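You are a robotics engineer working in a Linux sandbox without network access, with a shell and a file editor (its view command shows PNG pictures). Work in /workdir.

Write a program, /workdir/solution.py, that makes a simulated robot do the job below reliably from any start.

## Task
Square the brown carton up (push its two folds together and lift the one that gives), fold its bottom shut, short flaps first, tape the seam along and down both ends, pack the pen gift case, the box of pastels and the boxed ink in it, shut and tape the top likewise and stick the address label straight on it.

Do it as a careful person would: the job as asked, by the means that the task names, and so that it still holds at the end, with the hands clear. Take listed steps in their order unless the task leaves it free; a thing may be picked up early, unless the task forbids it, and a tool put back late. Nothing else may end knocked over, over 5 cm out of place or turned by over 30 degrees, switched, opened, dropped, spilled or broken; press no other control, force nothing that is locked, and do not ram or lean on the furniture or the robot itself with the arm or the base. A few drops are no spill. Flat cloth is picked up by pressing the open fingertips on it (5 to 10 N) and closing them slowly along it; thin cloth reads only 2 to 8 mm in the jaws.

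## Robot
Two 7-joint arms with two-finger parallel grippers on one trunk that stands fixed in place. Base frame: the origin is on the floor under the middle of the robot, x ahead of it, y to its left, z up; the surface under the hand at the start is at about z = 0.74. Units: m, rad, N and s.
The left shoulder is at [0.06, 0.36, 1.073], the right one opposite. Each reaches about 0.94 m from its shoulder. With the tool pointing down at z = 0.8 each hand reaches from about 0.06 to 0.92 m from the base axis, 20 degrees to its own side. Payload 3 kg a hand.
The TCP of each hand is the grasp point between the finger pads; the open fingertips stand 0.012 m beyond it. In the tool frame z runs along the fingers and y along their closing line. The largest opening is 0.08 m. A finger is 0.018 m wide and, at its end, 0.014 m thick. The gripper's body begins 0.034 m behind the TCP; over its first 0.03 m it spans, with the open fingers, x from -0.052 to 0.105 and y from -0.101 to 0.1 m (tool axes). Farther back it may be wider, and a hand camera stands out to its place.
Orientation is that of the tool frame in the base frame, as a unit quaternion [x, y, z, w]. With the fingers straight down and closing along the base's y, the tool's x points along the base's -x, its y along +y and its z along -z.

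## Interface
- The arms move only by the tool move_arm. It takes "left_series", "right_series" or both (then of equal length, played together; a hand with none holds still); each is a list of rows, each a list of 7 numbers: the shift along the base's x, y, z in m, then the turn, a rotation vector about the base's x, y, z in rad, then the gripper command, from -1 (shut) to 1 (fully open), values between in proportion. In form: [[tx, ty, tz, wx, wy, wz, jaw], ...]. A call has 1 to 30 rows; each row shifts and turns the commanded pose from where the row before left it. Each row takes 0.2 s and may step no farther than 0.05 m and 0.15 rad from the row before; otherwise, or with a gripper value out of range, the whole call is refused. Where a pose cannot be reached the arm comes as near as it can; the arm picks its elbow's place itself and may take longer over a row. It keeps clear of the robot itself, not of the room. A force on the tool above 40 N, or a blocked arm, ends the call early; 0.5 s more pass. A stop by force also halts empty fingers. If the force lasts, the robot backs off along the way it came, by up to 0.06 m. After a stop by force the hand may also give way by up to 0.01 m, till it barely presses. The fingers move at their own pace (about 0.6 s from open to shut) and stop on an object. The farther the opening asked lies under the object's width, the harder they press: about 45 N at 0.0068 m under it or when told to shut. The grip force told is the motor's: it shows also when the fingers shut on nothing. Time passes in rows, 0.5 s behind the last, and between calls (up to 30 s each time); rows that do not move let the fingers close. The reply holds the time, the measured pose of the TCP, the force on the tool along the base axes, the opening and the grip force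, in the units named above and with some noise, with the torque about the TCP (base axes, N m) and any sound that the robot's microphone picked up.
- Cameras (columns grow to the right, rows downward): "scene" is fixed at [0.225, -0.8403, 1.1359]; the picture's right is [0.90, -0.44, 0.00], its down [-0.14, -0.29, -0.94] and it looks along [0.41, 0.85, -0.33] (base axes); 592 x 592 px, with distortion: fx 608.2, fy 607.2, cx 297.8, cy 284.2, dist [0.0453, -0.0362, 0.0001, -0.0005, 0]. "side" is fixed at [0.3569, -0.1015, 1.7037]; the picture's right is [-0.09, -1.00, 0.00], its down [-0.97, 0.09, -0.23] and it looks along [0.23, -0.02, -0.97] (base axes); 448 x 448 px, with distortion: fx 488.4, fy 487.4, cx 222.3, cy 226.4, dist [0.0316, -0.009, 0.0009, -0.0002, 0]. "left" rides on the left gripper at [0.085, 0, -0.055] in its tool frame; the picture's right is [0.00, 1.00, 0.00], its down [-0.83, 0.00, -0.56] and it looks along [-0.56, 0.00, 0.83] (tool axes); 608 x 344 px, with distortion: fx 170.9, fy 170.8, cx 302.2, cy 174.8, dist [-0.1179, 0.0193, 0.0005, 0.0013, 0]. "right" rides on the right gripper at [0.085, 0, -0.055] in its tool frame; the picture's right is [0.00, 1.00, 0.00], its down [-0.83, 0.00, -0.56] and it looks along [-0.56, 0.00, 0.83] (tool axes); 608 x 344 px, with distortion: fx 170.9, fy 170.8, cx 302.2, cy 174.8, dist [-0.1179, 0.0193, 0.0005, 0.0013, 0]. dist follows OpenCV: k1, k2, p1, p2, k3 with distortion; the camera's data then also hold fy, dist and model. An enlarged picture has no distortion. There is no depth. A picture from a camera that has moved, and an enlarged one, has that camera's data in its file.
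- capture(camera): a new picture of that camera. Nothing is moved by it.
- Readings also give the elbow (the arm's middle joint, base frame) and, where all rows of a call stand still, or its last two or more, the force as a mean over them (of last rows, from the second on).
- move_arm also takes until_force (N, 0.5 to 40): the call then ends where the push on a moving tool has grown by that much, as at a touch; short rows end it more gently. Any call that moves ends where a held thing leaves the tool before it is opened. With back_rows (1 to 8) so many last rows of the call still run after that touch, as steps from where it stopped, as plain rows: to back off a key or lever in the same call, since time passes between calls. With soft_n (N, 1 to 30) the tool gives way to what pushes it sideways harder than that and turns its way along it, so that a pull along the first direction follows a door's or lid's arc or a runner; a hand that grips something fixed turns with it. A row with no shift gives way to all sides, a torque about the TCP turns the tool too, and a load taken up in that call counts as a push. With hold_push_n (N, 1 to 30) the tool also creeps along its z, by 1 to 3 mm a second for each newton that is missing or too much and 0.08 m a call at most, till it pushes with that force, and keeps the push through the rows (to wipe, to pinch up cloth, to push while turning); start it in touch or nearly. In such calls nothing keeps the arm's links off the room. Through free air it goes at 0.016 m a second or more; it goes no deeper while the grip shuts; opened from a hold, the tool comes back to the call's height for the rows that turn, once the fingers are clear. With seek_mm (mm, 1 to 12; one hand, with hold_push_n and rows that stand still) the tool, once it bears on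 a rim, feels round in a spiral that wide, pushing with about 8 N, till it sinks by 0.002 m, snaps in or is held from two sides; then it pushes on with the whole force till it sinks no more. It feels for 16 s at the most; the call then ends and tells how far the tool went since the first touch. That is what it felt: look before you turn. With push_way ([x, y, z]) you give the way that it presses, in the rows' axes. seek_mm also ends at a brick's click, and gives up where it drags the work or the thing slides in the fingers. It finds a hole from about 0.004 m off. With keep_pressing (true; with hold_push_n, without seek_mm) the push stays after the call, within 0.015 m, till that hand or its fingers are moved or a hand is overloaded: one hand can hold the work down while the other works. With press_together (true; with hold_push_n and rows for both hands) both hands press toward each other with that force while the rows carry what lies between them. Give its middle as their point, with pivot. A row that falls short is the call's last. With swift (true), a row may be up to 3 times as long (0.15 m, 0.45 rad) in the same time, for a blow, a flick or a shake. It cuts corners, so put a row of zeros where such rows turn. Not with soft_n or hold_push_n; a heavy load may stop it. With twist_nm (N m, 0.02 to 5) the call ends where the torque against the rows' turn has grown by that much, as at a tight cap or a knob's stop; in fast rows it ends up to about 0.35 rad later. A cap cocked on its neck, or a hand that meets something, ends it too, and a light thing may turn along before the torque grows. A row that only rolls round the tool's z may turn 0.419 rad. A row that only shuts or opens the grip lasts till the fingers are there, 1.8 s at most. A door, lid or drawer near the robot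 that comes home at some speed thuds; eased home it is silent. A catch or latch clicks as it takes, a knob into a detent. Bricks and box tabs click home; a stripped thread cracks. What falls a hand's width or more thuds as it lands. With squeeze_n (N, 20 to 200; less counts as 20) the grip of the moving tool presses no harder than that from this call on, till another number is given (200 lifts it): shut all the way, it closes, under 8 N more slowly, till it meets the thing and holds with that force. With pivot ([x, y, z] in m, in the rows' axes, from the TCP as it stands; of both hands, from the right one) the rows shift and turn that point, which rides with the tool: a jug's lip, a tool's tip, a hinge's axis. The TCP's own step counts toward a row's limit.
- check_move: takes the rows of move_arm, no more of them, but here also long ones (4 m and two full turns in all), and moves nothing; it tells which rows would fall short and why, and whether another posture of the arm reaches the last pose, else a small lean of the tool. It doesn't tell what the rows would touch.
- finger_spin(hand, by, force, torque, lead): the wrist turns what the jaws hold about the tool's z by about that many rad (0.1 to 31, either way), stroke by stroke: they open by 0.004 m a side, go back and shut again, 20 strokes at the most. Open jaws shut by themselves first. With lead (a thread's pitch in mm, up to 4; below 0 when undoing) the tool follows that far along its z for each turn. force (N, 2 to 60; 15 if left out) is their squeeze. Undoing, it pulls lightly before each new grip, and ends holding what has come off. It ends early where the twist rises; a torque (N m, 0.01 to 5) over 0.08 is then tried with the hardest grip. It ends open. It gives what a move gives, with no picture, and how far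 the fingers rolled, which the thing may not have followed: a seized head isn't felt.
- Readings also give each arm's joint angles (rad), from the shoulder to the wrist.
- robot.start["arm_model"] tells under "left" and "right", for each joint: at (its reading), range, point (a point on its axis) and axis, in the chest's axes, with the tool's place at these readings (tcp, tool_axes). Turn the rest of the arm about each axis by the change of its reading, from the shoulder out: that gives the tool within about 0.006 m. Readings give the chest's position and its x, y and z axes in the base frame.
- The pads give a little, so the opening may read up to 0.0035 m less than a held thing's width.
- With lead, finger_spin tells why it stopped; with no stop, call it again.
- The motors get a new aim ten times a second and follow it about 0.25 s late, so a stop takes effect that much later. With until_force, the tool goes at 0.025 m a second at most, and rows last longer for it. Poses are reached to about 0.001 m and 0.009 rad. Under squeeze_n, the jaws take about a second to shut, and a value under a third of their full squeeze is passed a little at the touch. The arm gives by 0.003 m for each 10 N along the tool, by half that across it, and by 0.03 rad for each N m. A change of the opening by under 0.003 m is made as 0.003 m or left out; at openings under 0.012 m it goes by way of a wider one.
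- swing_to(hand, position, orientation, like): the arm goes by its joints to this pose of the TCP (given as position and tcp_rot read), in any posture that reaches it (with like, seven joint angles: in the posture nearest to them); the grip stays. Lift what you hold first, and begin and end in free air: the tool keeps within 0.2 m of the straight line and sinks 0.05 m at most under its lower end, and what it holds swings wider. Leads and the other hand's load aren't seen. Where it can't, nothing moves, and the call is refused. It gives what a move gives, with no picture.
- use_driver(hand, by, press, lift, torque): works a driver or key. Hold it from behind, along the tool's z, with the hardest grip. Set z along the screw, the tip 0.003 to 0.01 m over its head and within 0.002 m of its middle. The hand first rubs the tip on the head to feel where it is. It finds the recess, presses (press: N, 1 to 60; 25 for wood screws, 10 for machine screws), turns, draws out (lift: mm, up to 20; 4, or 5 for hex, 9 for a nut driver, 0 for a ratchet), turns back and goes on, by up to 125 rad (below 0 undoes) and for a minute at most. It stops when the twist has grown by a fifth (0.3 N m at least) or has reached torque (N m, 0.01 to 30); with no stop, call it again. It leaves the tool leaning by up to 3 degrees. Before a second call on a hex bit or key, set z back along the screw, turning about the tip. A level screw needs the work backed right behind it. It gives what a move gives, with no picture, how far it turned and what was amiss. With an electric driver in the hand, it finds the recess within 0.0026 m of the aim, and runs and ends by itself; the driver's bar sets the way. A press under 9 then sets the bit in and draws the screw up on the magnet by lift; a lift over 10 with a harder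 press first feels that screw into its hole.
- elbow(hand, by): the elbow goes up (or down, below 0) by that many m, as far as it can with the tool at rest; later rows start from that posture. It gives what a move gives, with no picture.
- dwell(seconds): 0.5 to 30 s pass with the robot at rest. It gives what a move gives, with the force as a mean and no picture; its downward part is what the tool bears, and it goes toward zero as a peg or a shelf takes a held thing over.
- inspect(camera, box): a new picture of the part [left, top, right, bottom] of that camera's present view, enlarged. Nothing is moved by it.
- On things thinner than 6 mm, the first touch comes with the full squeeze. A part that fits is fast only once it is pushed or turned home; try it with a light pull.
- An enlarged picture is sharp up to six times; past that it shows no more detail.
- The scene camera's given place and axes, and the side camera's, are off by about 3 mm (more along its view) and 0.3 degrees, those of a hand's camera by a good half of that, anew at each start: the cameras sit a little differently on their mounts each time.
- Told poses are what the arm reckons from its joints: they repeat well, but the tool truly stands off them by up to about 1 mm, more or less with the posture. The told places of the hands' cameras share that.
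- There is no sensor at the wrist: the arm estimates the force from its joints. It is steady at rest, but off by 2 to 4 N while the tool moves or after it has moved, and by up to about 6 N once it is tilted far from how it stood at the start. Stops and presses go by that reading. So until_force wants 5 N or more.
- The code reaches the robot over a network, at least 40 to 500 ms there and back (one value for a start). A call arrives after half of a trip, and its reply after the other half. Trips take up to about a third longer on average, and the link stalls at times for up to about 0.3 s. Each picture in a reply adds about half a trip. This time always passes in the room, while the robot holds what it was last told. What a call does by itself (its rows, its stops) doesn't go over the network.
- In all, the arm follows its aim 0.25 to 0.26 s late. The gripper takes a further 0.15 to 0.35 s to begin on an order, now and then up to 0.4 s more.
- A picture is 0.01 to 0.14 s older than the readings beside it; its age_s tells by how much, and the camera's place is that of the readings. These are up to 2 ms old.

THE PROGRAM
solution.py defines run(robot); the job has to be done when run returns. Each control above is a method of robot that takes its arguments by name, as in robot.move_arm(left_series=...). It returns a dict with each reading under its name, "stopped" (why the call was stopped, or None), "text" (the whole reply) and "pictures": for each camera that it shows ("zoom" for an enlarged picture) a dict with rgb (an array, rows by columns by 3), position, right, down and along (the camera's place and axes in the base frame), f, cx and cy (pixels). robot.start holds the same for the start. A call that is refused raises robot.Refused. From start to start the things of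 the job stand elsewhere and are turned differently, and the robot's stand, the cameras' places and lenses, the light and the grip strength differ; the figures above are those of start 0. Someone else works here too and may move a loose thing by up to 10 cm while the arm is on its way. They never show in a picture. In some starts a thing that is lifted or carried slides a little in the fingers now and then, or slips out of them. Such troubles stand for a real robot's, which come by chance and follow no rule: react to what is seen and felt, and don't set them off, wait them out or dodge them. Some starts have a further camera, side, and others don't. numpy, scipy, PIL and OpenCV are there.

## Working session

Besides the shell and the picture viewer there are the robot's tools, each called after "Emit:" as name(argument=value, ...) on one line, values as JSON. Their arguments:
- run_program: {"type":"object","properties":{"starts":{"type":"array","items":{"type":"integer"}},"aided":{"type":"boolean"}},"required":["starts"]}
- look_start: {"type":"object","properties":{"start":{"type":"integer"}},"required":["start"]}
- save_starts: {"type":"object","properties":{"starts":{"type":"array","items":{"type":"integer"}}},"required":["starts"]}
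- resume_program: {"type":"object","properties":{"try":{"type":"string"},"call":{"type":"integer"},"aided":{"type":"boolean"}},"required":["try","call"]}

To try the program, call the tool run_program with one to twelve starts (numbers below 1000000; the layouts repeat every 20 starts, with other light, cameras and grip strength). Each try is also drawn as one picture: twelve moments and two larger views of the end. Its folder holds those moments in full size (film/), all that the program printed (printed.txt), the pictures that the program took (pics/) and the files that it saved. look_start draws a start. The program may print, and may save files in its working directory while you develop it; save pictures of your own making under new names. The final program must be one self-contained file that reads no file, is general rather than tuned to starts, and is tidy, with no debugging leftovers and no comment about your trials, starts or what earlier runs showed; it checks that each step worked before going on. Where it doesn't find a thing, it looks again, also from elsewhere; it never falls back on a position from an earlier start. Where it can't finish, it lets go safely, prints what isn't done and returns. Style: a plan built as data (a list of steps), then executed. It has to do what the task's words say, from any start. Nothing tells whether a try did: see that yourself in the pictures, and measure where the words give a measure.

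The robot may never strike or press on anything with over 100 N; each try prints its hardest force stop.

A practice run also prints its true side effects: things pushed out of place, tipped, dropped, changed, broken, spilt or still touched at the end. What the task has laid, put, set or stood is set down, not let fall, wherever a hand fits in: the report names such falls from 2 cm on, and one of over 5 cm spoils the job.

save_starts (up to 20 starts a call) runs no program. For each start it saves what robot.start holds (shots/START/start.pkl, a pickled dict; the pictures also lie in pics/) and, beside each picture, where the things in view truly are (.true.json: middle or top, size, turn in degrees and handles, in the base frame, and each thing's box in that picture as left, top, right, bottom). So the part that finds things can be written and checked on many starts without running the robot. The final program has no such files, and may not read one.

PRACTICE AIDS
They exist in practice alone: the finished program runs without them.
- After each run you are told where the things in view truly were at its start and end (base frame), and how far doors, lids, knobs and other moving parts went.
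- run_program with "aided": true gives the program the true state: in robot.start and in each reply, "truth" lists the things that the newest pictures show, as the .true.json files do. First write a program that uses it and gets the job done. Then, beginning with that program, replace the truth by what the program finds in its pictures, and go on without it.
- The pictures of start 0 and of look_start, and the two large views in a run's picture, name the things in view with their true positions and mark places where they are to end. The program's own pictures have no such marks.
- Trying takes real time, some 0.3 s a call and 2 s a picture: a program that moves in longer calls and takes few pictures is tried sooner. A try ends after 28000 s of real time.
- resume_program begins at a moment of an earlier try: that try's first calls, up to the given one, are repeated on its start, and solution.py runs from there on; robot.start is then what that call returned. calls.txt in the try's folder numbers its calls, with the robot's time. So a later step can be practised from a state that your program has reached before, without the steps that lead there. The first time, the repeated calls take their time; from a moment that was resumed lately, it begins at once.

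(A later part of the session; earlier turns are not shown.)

```bash
cd /workdir && cat src/a_base.py src/b_vision.py
```

```text
"""Square up a flat carton, fold and tape its bottom, pack it, tape its top and label it.

The job is a list of steps (PLAN, at the end of this file). Each step looks with the hand
cameras, fits a model of the thing to its outline, moves, and checks what came of it.
Lengths are in metres and angles in degrees unless a name says otherwise.
"""
from collections import namedtuple
from itertools import permutations, product

import cv2
import numpy as np
from scipy.spatial.transform import Rotation

# ---------------------------------------------------------------- sizes

TABLE = 0.74                                # height of the table top
BOARD = 0.0032                              # thickness of the card
LENGTH, WIDTH, FLAP = 0.21, 0.14, 0.07      # of the carton, inside
HALF_L, HALF_W = LENGTH / 2 + BOARD, WIDTH / 2 + BOARD
LONG_HINGE, SHORT_HINGE = 0.048, 0.0445     # from the carton's middle to the flaps' creases
SHUT_END, OPEN_END = LONG_HINGE + BOARD / 2, LONG_HINGE + FLAP
FLAT_HALF = (LENGTH + WIDTH) / 2
GOODS = {"pen case": (0.155, 0.042, 0.026), "pastels": (0.092, 0.052, 0.024), "ink": (0.048, 0.048, 0.052)}
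FEEDER = (0.118, 0.12, 0.075)
LABEL = (0.114, 0.076)
LEAFLET = (0.193, 0.42, 0.265)              # it leans back from its foot
FLAT, CARTON, GUN = "flat carton", "carton", "tape gun"
HANDS = ("left", "right")
SHOULDER = {"left": np.array([0.06, 0.36, 1.073]), "right": np.array([0.06, -0.36, 1.073])}
SHOULDER_RADIUS, COLUMN_RADIUS = 0.13, 0.072  # of a shoulder's housing, and of the column under it
WRIST_RADIUS = 0.077
X, Y, Z = np.eye(3)


class Trouble(Exception):
    """A step did not do what it should."""


class OutOfReach(Trouble):
    """An arm has stopped short of its pose."""


def require(holds, trouble):
    if not holds:
        raise Trouble(trouble)


# ---------------------------------------------------------------- geometry

Pose = namedtuple("Pose", "p R width", defaults=(None, None))  # of a hand; None keeps the value


def vec(*values):
    return np.array(values, float)


def cos(angle):
    return np.cos(np.radians(angle))


def sin(angle):
    return np.sin(np.radians(angle))


def bearing(way):
    return np.degrees(np.arctan2(way[1], way[0]))


def nearest(angle, reference, period=360):
    """The equivalent of an angle that lies nearest to the reference."""
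    return angle + period * round((reference - angle) / period)


def turn(axis, angle):
    return Rotation.from_rotvec(axis * np.radians(angle)).as_matrix()


def tool(fingers, camera):
    """The tool's axes from the way the fingers point and the side the camera is on."""
    return np.stack([camera, np.cross(fingers, camera), fingers], 1)


def down(camera_bearing):
    return tool(-Z, vec(cos(camera_bearing), sin(camera_bearing), 0))


def touching(point, R, offset, width=None):
    """The pose that brings a point of the hand (offset, tool axes) to a point in space."""
    return Pose(point - R @ vec(*offset), R, width)


def shifted(pose, shift):
    return pose._replace(p=pose.p + shift)


class Spot(namedtuple("Spot", "x y yaw")):
    """A frame on the table top. Things and hand poses are described in such frames."""

    @property
    def R(self):
        return turn(Z, self.yaw)

    def world(self, points):
        return np.asarray(points) @ self.R.T + (self.x, self.y, TABLE)

    def local(self, points):
        return (np.asarray(points) - (self.x, self.y, TABLE)) @ self.R

    def pose(self, pose):
        return Pose(self.world(pose.p), None if pose.R is None else self.R @ pose.R, pose.width)

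    def inside(self, pose):
        return Pose(self.local(pose.p), self.R.T @ pose.R, pose.width)

    def moved(self, along=0.0, across=0.0, yaw=0.0):
        return Spot(*self.world([along, across, 0])[:2], self.yaw + yaw)

    def toward(self, other, share):
        return Spot(*(np.array(self) + share * (np.array(other) - np.array(self))))

    def distance(self, other):
        return np.hypot(self.x - other.x, self.y - other.y)


def quad(corner, side_a, side_b):
    return np.array([corner, corner + side_a, corner + side_a + side_b, corner + side_b])


def block(low, high):
    """The faces of a box with these opposite corners."""
    low, sides = vec(*low), np.diag(vec(*high) - vec(*low))
    return np.array([quad(low + far * sides[i], sides[i - 1], sides[i - 2]) for i in range(3) for far in (0, 1)])


def standing(size):
    return block((-size[0] / 2, -size[1] / 2, 0), (size[0] / 2, size[1] / 2, size[2]))


def disc(middle, radius):
    rim = [vec(*middle) + radius * vec(cos(a), sin(a), 0) for a in np.arange(0, 361, 22.5)]
    return np.array([[vec(*middle), *rim[i:i + 3]] for i in range(0, 16, 2)])


def carton_faces(upper, lower, skew=90):
    """The carton's outer faces about its middle, length along x.

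    upper and lower give the flaps' angles (0 open, 90 shut) on the walls at -y, +y, -x and +x.
    """
    across, outward = vec(cos(skew), sin(skew), 0), vec(sin(skew), -cos(skew), 0)
    walls = [(-WIDTH / 2 * across, -Y, X * LENGTH, LONG_HINGE), (WIDTH / 2 * across, Y, X * LENGTH, LONG_HINGE),
             (-LENGTH / 2 * X, -outward, across * WIDTH, SHORT_HINGE), (LENGTH / 2 * X, outward, across * WIDTH, SHORT_HINGE)]
    faces = []
    for (middle, out, side, hinge), *angles in zip(walls, upper, lower):
        whole = side * (1 + 2 * BOARD / np.linalg.norm(side))
        faces.append(quad(middle + BOARD * out - whole / 2 - LONG_HINGE * Z, whole, 2 * LONG_HINGE * Z))
        for end, angle in zip((Z, -Z), angles):
            crease = middle + hinge * end + BOARD / 2 * (out + cos(angle) * out + sin(angle) * end)
            faces.append(quad(crease - side / 2, side, FLAP * (cos(angle) * end - sin(angle) * out)))
    return np.array(faces)


def depth(faces):
    return -faces[..., 2].min()


def resting(faces):
    return faces + depth(faces) * Z


OPEN, SHUT = (0, 0, 0, 0), (90, 90, 90, 90)
SPLAYED, FOLDED, AJAR = -80, 87, 45         # flaps bent out, short ones bent in, long ones bent in
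MOUTH = block((0.008 - LENGTH / 2, 0.008 - WIDTH / 2, 0), (LENGTH / 2 - 0.008, WIDTH / 2 - 0.008, 2 * SHUT_END))[-1:]
FLAT_FACES = block((-FLAT_HALF - 0.001, -OPEN_END, 0.001), (FLAT_HALF + 0.001, OPEN_END, 0.008))


class Shape(namedtuple("Shape", "attitude upper lower skew", defaults=(90,))):
    """How the carton stands (a rotation vector), the angles of its flaps and the angle between its walls."""

    def centred(self, skew=90):
        return carton_faces(self.upper, self.lower, skew) @ Rotation.from_rotvec(self.attitude, degrees=True).as_matrix().T

    def faces(self, skew=90):
        return resting(self.centred(skew))

    @property
    def middle(self):
        return depth(self.centred())

    def flaps(self, long, short):
        return self._replace(upper=(long, long, short, short))


LYING = Shape((90, 0, 0), OPEN, OPEN)
BOTTOM_UP = Shape((0, 0, 0), OPEN, OPEN)
ON_END = Shape((0, 90, 0), SHUT, OPEN)
UPRIGHT = Shape((0, 0, 0), OPEN, SHUT)
SEALED = Shape((0, 0, 0), SHUT, SHUT)

# The tape gun, in a frame on its handle: x toward the roller, y toward the blade.
GUN_HEIGHT = 0.029                          # of the handle's axis when the gun lies on the table
GUN_ROLLER = vec(0.234, -0.039, 0)
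GUN_GRIP = Pose(vec(0.06, 0, 0), turn(Y, -14) @ tool(-Z, -X))
GUN_HANDLE = ((-0.056, -0.011, 0.017), (0.071, 0.011, 0.044))
GUN_HUB = vec(0.1305, 0.026, 0.0535)
GUN_BLUE = np.concatenate([block(*GUN_HANDLE), disc(GUN_HUB, 0.037)])
GUN_BALLS = np.array([*[(x, 0, 0, 0.018) for x in np.linspace(-0.042, 0.07, 5)], (0.13, 0.026, 0, 0.056),
                      (0.19, -0.005, 0, 0.028), (0.234, -0.039, 0.012, 0.015), (0.234, -0.039, -0.012, 0.015)])


# ---------------------------------------------------------------- vision

# Colours are log(R/G), log(G/B) and log(brightness), less those of the table.
# Each thing has a test for its pixels and a direction in which it stands out at its outline.
Colour = namedtuple("Colour", "test contrast")
BROWN = Colour(lambda r, b, v: (r > 0.22) & (r < 0.58) & (b > 0.05) & (b < 0.6), vec(1, 0.5, 0))
ORANGE = Colour(lambda r, b, v: (r > 0.52) & (b > 0.42), vec(0.5, 0.5, 0))
GREEN = Colour(lambda r, b, v: (r < -0.17) & (b > -0.1) & (v < -0.15), vec(-0.5, 0.1, -0.3))
BLUE = Colour(lambda r, b, v: (b + r < -0.36) & (b < -0.22), vec(-0.4, -0.8, -0.1))
PAPER = Colour(lambda r, b, v: (abs(r - 0.14) < 0.09) & (abs(b + 0.05) < 0.13) & (v > -0.05), vec(0.6, 0, 0.3))
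PAPER_ON_CARD = PAPER._replace(contrast=vec(-0.4, -0.4, 0.3))
TABLE_GREEN = Colour(lambda r, b, v: (0.4 * b - 0.6 * r > -0.05) & (abs(r) < 0.17), vec(-1.8, 1.2, 0))
GOODS_COLOUR = {"pen case": GREEN, "pastels": ORANGE, "ink": BLUE}
PACKED_COLOUR = {**GOODS_COLOUR, "pen case": GREEN._replace(test=lambda r, b, v: r < 0.05)}  # the light in the carton is reddish


def sample(image, pixels):
    """An image's values at these (column, row) places; 0 outside it."""
    flat = pixels.reshape(len(pixels), -1, 2).astype("f4")
    values = cv2.remap(image, flat, None, cv2.INTER_LINEAR)
    return values.reshape(pixels.shape[:-1] + image.shape[2:])


class View:
    """A picture with its lens distortion taken out, as colours relative to the table's."""
    F, SIZE = 200.0, (700, 460)

    def __init__(self, picture, table_colour=None, hidden=()):
        self.position = vec(*picture["position"])
        self.axes = np.array([picture["right"], picture["down"], picture["along"]], float)
        self.centre = vec(*self.SIZE) / 2
        lens = np.array([[picture["f"], 0, picture["cx"] - 0.5], [0, picture.get("fy", picture["f"]), picture["cy"] - 0.5], [0, 0, 1]])
        plain = np.array([[self.F, 0, self.centre[0]], [0, self.F, self.centre[1]], [0, 0, 1]])
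        maps = cv2.initUndistortRectifyMap(lens, vec(*picture.get("dist", [0] * 5)), None, plain, self.SIZE, cv2.CV_32FC2)[0]
        rgb = cv2.GaussianBlur(np.asarray(picture["rgb"], "f4"), (0, 0), 0.6) + 2
        logs = np.log(cv2.remap(rgb, maps, None, cv2.INTER_LINEAR, borderMode=cv2.BORDER_REPLICATE))
        colours = np.dstack([logs[..., 0] - logs[..., 1], logs[..., 1] - logs[..., 2], logs.mean(2)])
        self.valid = cv2.erode(cv2.remap(np.ones(rgb.shape[:2], "u1"), maps, None, cv2.INTER_NEAREST), np.ones((5, 5)))
        for ball in hidden:
            depth = (ball[:3] - self.position) @ self.axes[2]
            if depth > ball[3]:
                middle = self.project(ball[:3]).clip(-9999, 9999)
                cv2.circle(self.valid, middle.astype(int), int(1.25 * self.F * ball[3] / depth), 0, -1)
        self.table_colour = self.find_table_colour(colours, table_colour)
        self.colours = (colours - self.table_colour).astype("f4")

    def find_table_colour(self, colours, known):
        """The first time it is the green that prevails in the middle of the table; later only its brightness changes."""
        if known is None:
            pixels = self.project(np.array(list(product(np.arange(0.4, 0.75, 0.005), np.arange(-0.58, 0.1, 0.005), [TABLE]))))
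            seen = sample(colours.astype("f4"), pixels)[sample(self.valid, pixels) > 0]
            green = seen[:, :2] @ (-0.6, 0.4) - (seen[:, 2] < np.percentile(seen[:, 2], 15))
            return np.median(seen[green > np.percentile(green, 75)], axis=0)
        alike = (abs(colours - known) < (0.04, 0.04, 0.7)).all(2) & (self.valid > 0)
        return np.r_[known[:2], np.median(colours[alike, 2])] if alike.sum() > 1500 else known

    def project(self, points):
        seen = (points - self.position) @ self.axes.T
        return self.centre + self.F * seen[..., :2] / np.maximum(seen[..., 2:], 0.01)

    def mask(self, colour):
        smooth = cv2.GaussianBlur(self.colours, (0, 0), 0.8)
        return (colour.test(*np.moveaxis(smooth, 2, 0)) & (self.valid > 0)).astype("f4")

    def silhouette(self, faces):
        image = np.zeros(self.valid.shape, "u1")
        for corners in self.project(faces):
            cv2.fillConvexPoly(image, np.round(16 * corners.clip(-9999, 9999)).astype("i4"), 1, shift=4)
        return image

    def outline_errors(self, faces_now, faces_nudged, colour, reach):
        """For points on the model's outline: how far the picture's edge lies outside it (pixels),
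        how that changes with each nudge, how clear the edge is and how much outline the point stands for."""
        shares = np.linspace(0.06, 0.94, 10)[:, None]

        def along_edges(faces):
            corners = self.project(faces)[:, :, None]
            return (corners + shares * (np.roll(corners, -1, 1) - corners)).reshape(-1, len(shares), 2)

        points = along_edges(faces_now)
        run = points[:, -1] - points[:, 0]
        length = np.linalg.norm(run, axis=1) + 1e-9
        normal = np.repeat(run[:, ::-1] * (1, -1) / length[:, None], len(shares), 0)
        points, length = points.reshape(-1, 2), np.repeat(length, len(shares))
        sides = sample(self.silhouette(faces_now), points[:, None] + normal[:, None] * vec(-2, 2)[:, None]).astype(int)
        normal *= (sides[:, :1] - sides[:, 1:])
        seen = sample(self.valid, points[:, None] + normal[:, None] * vec(-3, 3)[:, None]).min(1)
        keep = (sides[:, 0] != sides[:, 1]) & (seen > 0) & (length > 2)
        if keep.sum() < 8:
            return None
        points, normal = points[keep], normal[keep]
        offsets = np.arange(-reach - 1.5, reach + 1.6, 0.5)
        profile = sample((self.colours @ colour.contrast).astype("f4"), points[:, None] + normal[:, None] * offsets[:, None])
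        drop, offsets = profile[:, :-4] - profile[:, 4:], offsets[2:-2]
        best = np.argmax((np.minimum(drop, 0.25) + 0.1 * drop) * np.exp(-0.4 * (offsets / reach) ** 2), 1)
        peak = np.maximum(drop, 1e-6) ** 2 * (abs(offsets - offsets[best, None]) < 1.6)
        slopes = [((along_edges(faces).reshape(-1, 2)[keep] - points) * normal).sum(1) for faces in faces_nudged]
        clearness = np.clip(drop[np.arange(len(best)), best] / 0.1, 0, 1) ** 2
        return peak @ offsets / peak.sum(1), np.stack(slopes, 1), clearness, np.minimum(length[keep], 120) / 60


Fit = namedtuple("Fit", "spot extra score")


def fit(views, model, colour, spot, extra=(), reaches=(12, 8, 5, 3, 2, 2)):
    """Move a model (its faces, as a function of some angles) till its outline lies on the pictures' edges.

    The score is the share of the outline that found an edge.
    """
    values = vec(*spot, *extra)
    nudges = vec(0.001, 0.001, 0.5, *[1] * len(extra))
    start, score = values.copy(), 0.0

    def faces(numbers):
        return Spot(*numbers[:3]).world(model(*numbers[3:]))

    for reach in reaches:
        now, nudged = faces(values), [faces(values + nudge) for nudge in np.diag(nudges)]
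        found = [view.outline_errors(now, nudged, colour, reach) for view in views]
        if not any(found):
            break
        error, slopes, clearness, share = (np.concatenate(part) for part in zip(*filter(None, found)))
        hold = np.diag([0.002] * 3 + [0.02] * len(extra))
        step = np.zeros(len(values))
        for scale in (reach, reach / 2, reach / 3):
            weight = clearness * share / (1 + ((error - slopes @ step) / scale) ** 2) ** 2
            step = np.linalg.solve(slopes.T * weight @ slopes + hold, slopes.T * weight @ error - hold @ ((values - start) / nudges))
        values += step * nudges
        score = np.average(clearness * (abs(error - slopes @ step) < 1.6), weights=share)
    return Fit(Spot(*values[:3]), values[3:], score)


class TopView:
    """The views laid onto a level plane, as a map of the space before the robot."""
    CELL = 0.003
    XS, YS = np.arange(0.15, 1.1, CELL), np.arange(-0.95, 0.55, CELL)

    def __init__(self, views, height):
        grid = np.dstack([*np.meshgrid(self.XS, self.YS, indexing="ij"), np.full((len(self.XS), len(self.YS)), TABLE + height)])
        self.views, self.pixels = views, [view.project(grid) for view in views]
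        slant = np.array([np.hypot(*np.moveaxis(grid - view.position, 2, 0)[:2]) for view in views])
        slant[np.array([sample(view.valid, pixels) for view, pixels in zip(views, self.pixels)]) == 0] = 9
        self.steepest = slant.argmin(0)

    def mask(self, colour, any_view=False):
        masks = np.array([sample(view.mask(colour), pixels) > 0.5 for view, pixels in zip(self.views, self.pixels)])
        return (masks.any(0) if any_view else np.take_along_axis(masks, self.steepest[None], 0)[0]).astype("u1")

    def patches(self, colour, close=3, thin=2, any_view=False):
        """The (x, y) points of each patch of a colour, the largest first."""
        mask = cv2.morphologyEx(self.mask(colour, any_view), cv2.MORPH_CLOSE, np.ones((close, close)))
        count, labels, stats, _ = cv2.connectedComponentsWithStats(cv2.morphologyEx(mask, cv2.MORPH_OPEN, np.ones((thin, thin))))
        order = 1 + np.argsort(-stats[1:, cv2.CC_STAT_AREA])[:12]
        return [np.argwhere(labels == i) * self.CELL + (self.XS[0], self.YS[0]) for i in order]


def rectangle(points):
    """The smallest rectangle round the points: its spot (x along the longer side) and its sides."""
    middle, sides, yaw = cv2.minAreaRect(points.astype("f4"))
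    return Spot(*middle, yaw if sides[0] >= sides[1] else yaw + 90), sorted(sides, reverse=True)
```

```bash
cd /workdir && cat src/c_motion.py src/d_find.py
```

```text
# ---------------------------------------------------------------- motion

BASE = Spot(0, 0, 0)
TRAVEL, LOW_TRAVEL = 0.34, 0.26             # heights of a hand on its way
SIDES = {"left": -1, "right": 1}
PARKED = {"left": Pose(vec(0.42, 0.25, TRAVEL), down(160), 0.08), "right": Pose(vec(0.42, -0.56, TRAVEL), down(200), 0.08)}
MIDDLE_BEARING = {"left": 90, "right": 225}  # of the camera, in the wrist's range
# The hands point down or at each other. They change over in one place; of each posture, the tool's axes and the joints (rad) there.
CHANGING_PLACE = {"left": vec(0.48, -0.05, TRAVEL), "right": vec(0.48, -0.49, TRAVEL)}
POSTURES = {"down": {"left": (down(140), [0.65, 0.11, 0.13, 1.91, -0.02, 1.13, 0.09]),
                     "right": (down(220), [-0.14, -0.34, -0.15, 2.4, -0.06, 1.07, -0.95])},
            "level": {"left": (tool(-Y, Z), [0.42, 0.1, 0.1, 2.35, 1.96, 1.22, 0.64]),
                      "right": (tool(Y, Z), [-0.36, 0.29, -0.41, 2.05, 1.06, 2.16, 0.61])}}
HAND_BALLS = np.array([*[(0, y, -0.055, 0.021) for y in np.linspace(-0.083, 0.083, 8)],
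                       *[(0, y, -0.088, 0.028) for y in np.linspace(-0.076, 0.076, 6)],
                       (-0.04, 0, -0.068, 0.02), (0.055, 0, -0.07, 0.02), (0.093, 0, -0.072, 0.023),
                       (0, 0, -0.145, 0.047), (0, 0, -0.185, 0.052), (0, 0, -0.22, 0.052), (0, 0, -0.258, 0.056)])


def hand_balls(pose):
    """The hand as balls: x, y, z and radius."""
    fingers = [(0, side * (pose.width / 2 + 0.8 * r), z, r) for side in (-1, 1) for z, r in ((0.004, 0.009), (-0.011, 0.011), (-0.027, 0.014))]
    balls = np.vstack([fingers, HAND_BALLS])
    return np.c_[balls[:, :3] @ pose.R.T + pose.p, balls[:, 3]]


def wrists(hand, spot, poses):
    """Where the forearm ends in each of these poses."""
    fingers = np.array([pose.R[:, 2] for pose in poses]) @ spot.R.T
    behind = spot.world([pose.p for pose in poses]) - 0.21 * fingers
    aside = np.cross(fingers, np.cross(SHOULDER[hand] - behind, fingers))
    return behind + 0.088 * aside / np.linalg.norm(aside, axis=1, keepdims=True)


def reach_margin(hand, spot, poses):
    """How far these poses are from stretching the arm, or from folding it up fully."""
    span = np.linalg.norm(wrists(hand, spot, poses) - SHOULDER[hand], axis=1)
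    return min(0.718 - span.max(), span.min() - 0.2)


def shoulder_room(balls):
    """The least distance between balls and the right arm's shoulder and column."""
    away = balls[:, :3] - SHOULDER["right"]
    gaps = np.minimum(np.linalg.norm(away, axis=1) - SHOULDER_RADIUS, np.linalg.norm(away[:, :2], axis=1) - COLUMN_RADIUS)
    return (gaps - balls[:, 3]).min()


def raised(hand, pose, height):
    """A pose of the base frame at that height, drawn toward the shoulder as far as the arm's length demands."""
    pose, shoulder = pose._replace(p=np.r_[pose.p[:2], height]), np.r_[SHOULDER[hand][:2], height]
    nearer = (shifted(pose, share * (shoulder - pose.p)) for share in np.arange(0, 0.4, 0.01))
    return next((near for near in nearer if reach_margin(hand, BASE, [near]) > 0.015), pose)


def pair(pose_of, *case):
    """The poses of both hands, from a function of a hand's side."""
    return {hand: pose_of(side, *case) for hand, side in SIDES.items()}


def both(pose_of, *cases):
    """The ways of both hands, through each of these cases."""
    return {hand: [pose_of(side, *case) for case in cases] for hand, side in SIDES.items()}


def rotation_between(start, end):
    return Rotation.from_matrix(end @ start.T).as_rotvec()


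class Body:
    """The robot, moved by hand poses that are given in a frame on the table."""

    def __init__(self, robot):
        self.robot, self.readings = robot, robot.start
        self.aim = {hand: self.pose(hand) for hand in HANDS}
        self.posture = "down"
        self.heard = ""
        self.moves = 0

    def call(self, control, **arguments):
        reply = getattr(self.robot, control)(**arguments)
        self.heard += str(reply.get("heard") or "")
        if "left_position" in reply:
            self.readings = reply
            self.moves += 1
        return reply

    def pose(self, hand):
        R = Rotation.from_quat(self.readings[hand + "_tcp_rot"]).as_matrix()
        return Pose(vec(*self.readings[hand + "_position"]), R, self.opening(hand))

    def opening(self, hand):
        return float(self.readings[hand + "_opening"])

    def force(self, hand, frame=BASE):
        return vec(*self.readings[hand + "_contact_force"]) @ frame.R

    def aimed(self, hand, frame=BASE):
        return frame.inside(self.aim[hand])

    def settle(self):
        """Take the poses that the hands have as their aims."""
        self.aim = {hand: self.pose(hand)._replace(width=aim.width) for hand, aim in self.aim.items()}

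    def rows(self, ways, step, swing):
        """Cut the ways into rows of move_arm, each with the poses that it leads to."""
        now, rows = dict(self.aim), []
        for leg in range(max(map(len, ways.values()))):
            goals = {hand: Pose(*(old if new is None else new for old, new in zip(now[hand], way[min(leg, len(way) - 1)])))
                     for hand, way in ways.items()}
            changes = {hand: np.r_[goal.p - now[hand].p, rotation_between(now[hand].R, goal.R)] for hand, goal in goals.items()}
            count = int(max(max(np.linalg.norm(c[:3]) / step, np.degrees(np.linalg.norm(c[3:])) / swing) for c in changes.values()) + 0.999)
            for _ in range(max(count, 1)):
                row = {hand: change / max(count, 1) for hand, change in changes.items()}
                now = {**now, **{hand: Pose(now[hand].p + part[:3], Rotation.from_rotvec(part[3:]).as_matrix() @ now[hand].R, goals[hand].width)
                                 for hand, part in row.items()}}
                rows.append(({hand: [*part.tolist(), min(float(now[hand].width) / 0.04 - 1, 1.0)] for hand, part in row.items()}, now))
        return rows

    def move(self, frame, step=0.03, swing=7, left=None, right=None, **options):
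        """Move through one pose or a list of them. True if a touch that was asked for ended the move."""
        ways = {hand: [frame.pose(pose) for pose in (way if isinstance(way, list) else [way])]
                for hand, way in zip(HANDS, (left, right)) if way is not None}
        rows = self.rows(ways, step, swing)
        for first in range(0, len(rows), 30):
            part = rows[first:first + 30]
            reply = self.call("move_arm", **{hand + "_series": [row[hand] for row, _ in part] for hand in ways}, **options)
            self.aim = part[-1][1]
            short = [line for line in reply["text"].splitlines() if "out of reach" in line]
            if short or reply["stopped"]:
                self.settle()
                if short:
                    raise OutOfReach(short[0])
                require("as much as was asked" in reply["stopped"], reply["stopped"])
                return True
        return False

    def shift(self, hand, by, step=0.03, **options):
        return self.move(BASE, step, **{hand: shifted(self.aimed(hand), by)}, **options)

    def grip(self, hand, width, **options):
        """Open or shut the fingers; gives the opening."""
        self.move(BASE, **{hand: [self.aimed(hand)._replace(width=width)] * (7 if width == 0 else 4)}, **options)
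        return self.opening(hand)

    def holds(self, hand):
        return self.aim[hand].width == 0 and self.opening(hand) > 0.012

    def lower(self, frame, step=0.008, **poses):
        """Go to poses that should be free."""
        if self.move(frame, step, **poses, until_force=10):
            raise Trouble("something is in the fingers' way")

    def reach_under(self, frame, way):
        """Move the left hand; the right elbow gives way where it has to."""
        for _ in range(3):
            try:
                return self.move(frame, left=way)
            except OutOfReach:
                self.call("elbow", hand="right", by=-0.04)
        return self.move(frame, left=way)

    def wait(self, seconds):
        self.call("dwell", seconds=seconds)

    def rise(self, height=TRAVEL):
        self.settle()
        low = {hand: self.aimed(hand) for hand in HANDS if self.aimed(hand).p[2] < height - 0.02}
        if low:
            self.move(BASE, 0.04, **{hand: [shifted(pose, max(0.15 - pose.p[2], 0) * Z), raised(hand, pose, height)] for hand, pose in low.items()})

    def travel(self, frame, height=TRAVEL, step=0.045, **goals):
        """Bring hands that point more or less down up, round by the way the wrists allow, and over their goals."""
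        self.rise(height)
        self.take_posture("down")
        starts, goals = {hand: self.aimed(hand) for hand in HANDS}, {hand: BASE.inside(frame.pose(goal)) for hand, goal in goals.items()}
        ends = {hand: raised(hand, goals[hand], max(height, goals[hand].p[2])).p if hand in goals else starts[hand].p for hand in HANDS}
        closing = np.linalg.norm(ends["left"] - ends["right"]) < min(0.36, np.linalg.norm(starts["left"].p - starts["right"].p))
        crowded = np.linalg.norm(starts["left"].p - starts["right"].p) < 0.3
        ways = {}
        for hand, goal in goals.items():
            start = starts[hand]
            first, last = (nearest(bearing(pose.R[:, 0]), MIDDLE_BEARING[hand]) for pose in (start, goal))
            halfway = down((first + last) / 2) if abs(last - first) > 90 else Rotation.from_matrix([start.R, goal.R]).mean().as_matrix()
            shares = (0, 0, 1) if closing else (1, 1, 1) if crowded else (0.5, 1, 1)
            ways[hand] = [Pose(start.p + shares[0] * (ends[hand] - start.p), start.R, goal.width)] if crowded and not closing else []
            ways[hand] += [Pose(start.p + share * (ends[hand] - start.p), R, goal.width) for share, R in zip(shares, (halfway, goal.R, goal.R))]
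        self.move(BASE, step, 8.4, **ways)

    def travel_alone(self, frame, hand, goal, height=TRAVEL):
        """Bring one hand over its goal, and the other out of its way."""
        self.travel(BASE, height, **{**PARKED, hand: BASE.inside(frame.pose(goal))})

    def take_posture(self, posture):
        if posture == self.posture:
            return
        places = {hand: Pose(CHANGING_PLACE[hand], R, 0.08) for hand, (R, _) in POSTURES[self.posture].items()}
        if self.posture == "down":
            self.travel(BASE, **places)
        else:
            self.move(BASE, 0.04, **places)
        self.posture = posture
        for hand, (R, joints) in POSTURES[posture].items():
            self.call("swing_to", hand=hand, position=BASE.world(CHANGING_PLACE[hand]).tolist(),
                      orientation=Rotation.from_matrix(R).as_quat().tolist(), like=joints)
        self.settle()


# ---------------------------------------------------------------- finding things

class Table(namedtuple("Table", "front left right")):
    """Where the table top's edges lie."""

    def supports(self, point, inset=0.035):
        return self.front + inset < point[0] < self.front + 0.6 - inset and self.right + inset < point[1] < self.left - inset


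Thing = namedtuple("Thing", "spot size", defaults=(None,))
Carton = namedtuple("Carton", "spot shape skew long")
CLEAR = 0.5                                 # a fit with a lower score has found nothing


def best_of(fits, score=lambda found: found.score):
    found = max(fits, key=score, default=None)
    return found if found and score(found) > CLEAR else None


def symmetry(thing):
    """The least turn that leaves a thing as it was."""
    return 360 if thing.size is None else 90 if thing.size[0] == thing.size[1] else 180


def area(patch):
    return len(patch) * TopView.CELL ** 2


def find_table(views):
    patches = TopView(views, 0).patches(TABLE_GREEN, close=5, thin=7)
    if not patches or area(patches[0]) < 0.1:
        return None
    points = np.vstack([patch for patch in patches if area(patch) > 0.2 * area(patches[0])])

    def extent(axis, least):
        values, counts = np.unique(points[:, axis].round(4), return_counts=True)
        return values[counts * TopView.CELL > least][[0, -1]]

    return Table(extent(0, 0.25)[0], *extent(1, 0.12)[::-1])


def find_flat(views, table):
    """The flat carton; its x runs from the fold that the upper layer's slots are nearer to."""
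    patches = [patch for patch in TopView(views, 0.008).patches(BROWN, close=5, thin=15) if area(patch) > 0.04 and table.supports(patch.mean(0), 0)]
    guesses = [Spot(*patch.mean(0), bearing(np.linalg.eigh(np.cov(patch.T))[1][:, 1])) for patch in patches]
    found = best_of(fit(views, lambda: FLAT_FACES, BROWN, guess.moved(yaw=yaw)) for guess in guesses for yaw in (-12, 0, 12))
    if found is None:
        return None

    def slot_darkness(spot):
        grid = np.array([[(x, y, 0.009) for y in (*np.linspace(-0.11, -0.06, 12), *np.linspace(0.06, 0.11, 12))] for x in np.arange(-0.05, -0.019, 0.001)])
        lines = [sample(view.colours[..., 2], view.project(spot.world(grid))).mean(1) for view in views]
        return sum(np.median(line) - line.min() for line in lines)

    return Thing(max(found.spot, found.spot.moved(yaw=180), key=slot_darkness))


def find_leaflet(views, table, flat):
    """The middle of the leaflet's foot; it leans back along its x."""
    top, middle = TopView(views, 0), (table.left + table.right) / 2
    green, edge = top.mask(TABLE_GREEN), []
    for column in np.flatnonzero(abs(top.YS - middle) < 0.13):
        local = flat.local(np.c_[top.XS, np.full((len(top.XS), 2), top.YS[column])])
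        free = (green[:, column] > 0) | ((abs(local[:, 0]) < FLAT_HALF + 0.012) & (abs(local[:, 1]) < OPEN_END + 0.012))
        covered = np.convolve(~free & (top.XS > table.front + 0.2), np.ones(25), "valid") > 23
        if covered.any():
            edge.append((top.XS[covered.argmax() + 1], top.YS[column] - middle))
    if len(edge) < 40:
        return None
    x, y = np.array(edge).T
    slope = np.median((x[25:] - x[:-25]) / (y[25:] - y[:-25]))
    return Spot(np.median(x - slope * y), middle, -np.degrees(np.arctan(slope)))


def label_faces(height):
    return quad(vec(-LABEL[0] / 2, -LABEL[1] / 2, height), LABEL[0] * X, LABEL[1] * Y)[None]


def find_label(views, height, where, colour=PAPER):
    """The label at this height, among the places that a test allows; its x points away from the robot."""
    patches = [patch for view in views for patch in TopView([view], height).patches(colour, thin=3)
               if np.allclose(rectangle(patch)[1], LABEL, atol=0.03) and where(patch.mean(0))]
    found = best_of(fit(views, lambda: label_faces(height), colour, rectangle(patch)[0], reaches=(6, 4, 3, 2)) for patch in patches)
    return found and found.spot._replace(yaw=nearest(found.spot.yaw, 0, 180))


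def filled(views, faces, colour):
    """The share of a model's picture that has the colour."""
    inside = [view.mask(colour)[(view.silhouette(faces) > 0) & (view.valid > 0)] for view in views]
    return np.concatenate(inside).mean() if sum(map(len, inside)) else 0.0


def find_good(views, name, table):
    """A good on the table: on its base, or else on its side."""
    colour, (length, width, height) = GOODS_COLOUR[name], GOODS[name]
    patches = TopView(views, 0.7 * height).patches(colour, close=7, thin=3, any_view=True)
    guesses = [rectangle(patch)[0].moved(yaw=yaw) for patch in patches for yaw in ((0, 30, 60) if length == width else (0,))
               if 0.25 < area(patch) / (length * width) < 4.5 and table.supports(patch.mean(0), 0)]
    for size in ((length, width, height), (length, height, width)):
        faces = standing(size)
        found = best_of((fit(views, lambda: faces, colour, guess, reaches=(8, 6, 4, 3, 2)) for guess in guesses),
                        lambda one: one.score * min(1.0, filled(views, one.spot.world(faces), colour) / 0.45))
        if found:
            return Thing(found.spot, size)
    return None


def find_gun(views, table):
    """The gun, lying on its side: a long blue handle with a round blue hub near one end."""
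    patches = [patch for patch in TopView(views, 0.05).patches(BLUE, thin=3) if area(patch) > 0.001 and table.supports(patch.mean(0), 0)]
    guesses = []
    for handle, hub in product(patches, repeat=2):
        way = hub.mean(0) - handle.mean(0)
        if 0.08 < np.linalg.norm(way) < 0.16 and rectangle(hub)[1][1] > 0.055:
            spot = rectangle(handle)[0]
            guesses.append(Spot(*hub.mean(0), nearest(spot.yaw, bearing(way), 180)).moved(*-GUN_HUB[:2]))
    found = best_of(fit(views, lambda: GUN_BLUE, BLUE, guess, reaches=(8, 5, 3, 2, 2)) for guess in guesses)
    return found and Thing(found.spot)


def find_carton(views, shapes, near):
    """The squared carton, in the one of these shapes that fits best, with its skew and its long flaps' angles."""
    def fitted(shape, spot):
        def faces(skew, *long):
            return shape._replace(upper=(*long, *shape.upper[2:])).faces(skew)

        found = fit(views, faces, BROWN, spot, (shape.skew, *shape.upper[:2]))
        return found.score, Carton(found.spot, shape, found.extra[0], found.extra[1:])

    def anywhere():
        for shape in shapes:
            for patch in TopView(views, shape.middle).patches(BROWN, close=7, thin=9)[:1]:
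                yield from (fitted(shape, Spot(*patch.mean(0), near.yaw + yaw)) for yaw in range(-75, 91, 15))

    def score(candidate):
        return candidate[0]

    found = best_of((fitted(shape, near) for shape in shapes), score) or best_of(anywhere(), score)
    return found and found[1]


def seam_is_taped(views, carton):
    """The tape is more orange than the card beside it. It shines, so each stretch need only show in one view."""
    height = carton.shape.middle + SHUT_END
    grid = [[(x, side * y, height) for y in (0.007, 0.012, 0.04, 0.05) for side in (-1, 1)] for x in np.linspace(-0.095, 0.095, 24)]
    tints = np.array([sample((view.colours @ ORANGE.contrast).astype("f4"), view.project(carton.spot.world(grid))) for view in views])
    return (tints[..., :4] - tints[..., 4:]).reshape(len(views), 6, -1).mean(2).max(0).min() > 0.08


# Where the left hand stands to look: ahead of a spot, to the left of it, how it turns its camera
# to face the spot and how high. The right hand mirrors that.
WIDE = [(0, 0.25, 0, TRAVEL), (0.16, 0.27, 0, TRAVEL), (-0.06, 0.3, 25, 0.42)]
AROUND = [(0, 0.16, 90, 0.37), (-0.06, 0.16, 40, TRAVEL), (-0.13, 0.2, 30, 0.4)]
CLOSE = [(-0.1, 0, 0, LOW_TRAVEL), (-0.07, 0.09, 50, LOW_TRAVEL), (0, 0.13, 90, LOW_TRAVEL), (-0.14, 0.04, 10, TRAVEL)]
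OPPOSITE = [(-0.05, 0.2, 0, TRAVEL), (0.05, 0.2, 180, TRAVEL)]


class Eyes:
    """The hands' cameras, and what has been learnt about them."""

    def __init__(self, body):
        self.body = body
        self.table_colour = dict.fromkeys(HANDS)
        self.offset = {hand: np.zeros(3) for hand in HANDS}
        self.last, self.views = None, []

    def view(self, hand):
        hidden = np.vstack([hand_balls(self.body.pose(other)) for other in HANDS])
        view = View(self.body.call("capture", camera=hand)["pictures"][hand], self.table_colour[hand], hidden)
        view.position += self.body.pose(hand).R @ self.offset[hand]
        self.table_colour[hand] = view.table_colour
        return view

    def look(self, spot, station, hands=HANDS):
        """The views from a station, taken anew unless the hands are still there."""
        ahead, aside, turned, height = station
        if not (self.last and self.last[:3] == (self.body.moves, station, hands) and self.last[3].distance(spot) < 0.04):
            poses = {hand: Pose(vec(spot.x + ahead, spot.y - SIDES[hand] * aside, height), down(180 + SIDES[hand] * turned), 0.08) for hand in hands}
            self.body.travel(BASE, height, **{**PARKED, **poses})
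            self.views = [self.view(hand) for hand in hands]
            self.last = (self.body.moves, station, hands, spot)
        return self.views

    def search(self, what, finder, spot, stations, hands=HANDS):
        """Look from one station after another till the finder has its thing."""
        for station in stations:
            found = finder(self.look(spot, station, hands))
            if found:
                return found
        raise Trouble(f"the {what} is not to be seen")

    def calibrate(self, flat):
        """A camera's offset shows with opposite signs when it sees the flat carton from opposite sides."""
        first, second = ([fit([view], lambda: FLAT_FACES, BROWN, flat) for view in self.look(flat, station)] for station in OPPOSITE)
        for hand, a, b in zip(HANDS, first, second):
            offset = (a.spot.world([0, 0, 0]) - b.spot.world([0, 0, 0])) / 2
            if min(a.score, b.score) > CLEAR and np.linalg.norm(offset) < 0.008:
                self.offset[hand] += offset @ self.body.pose(hand).R
```

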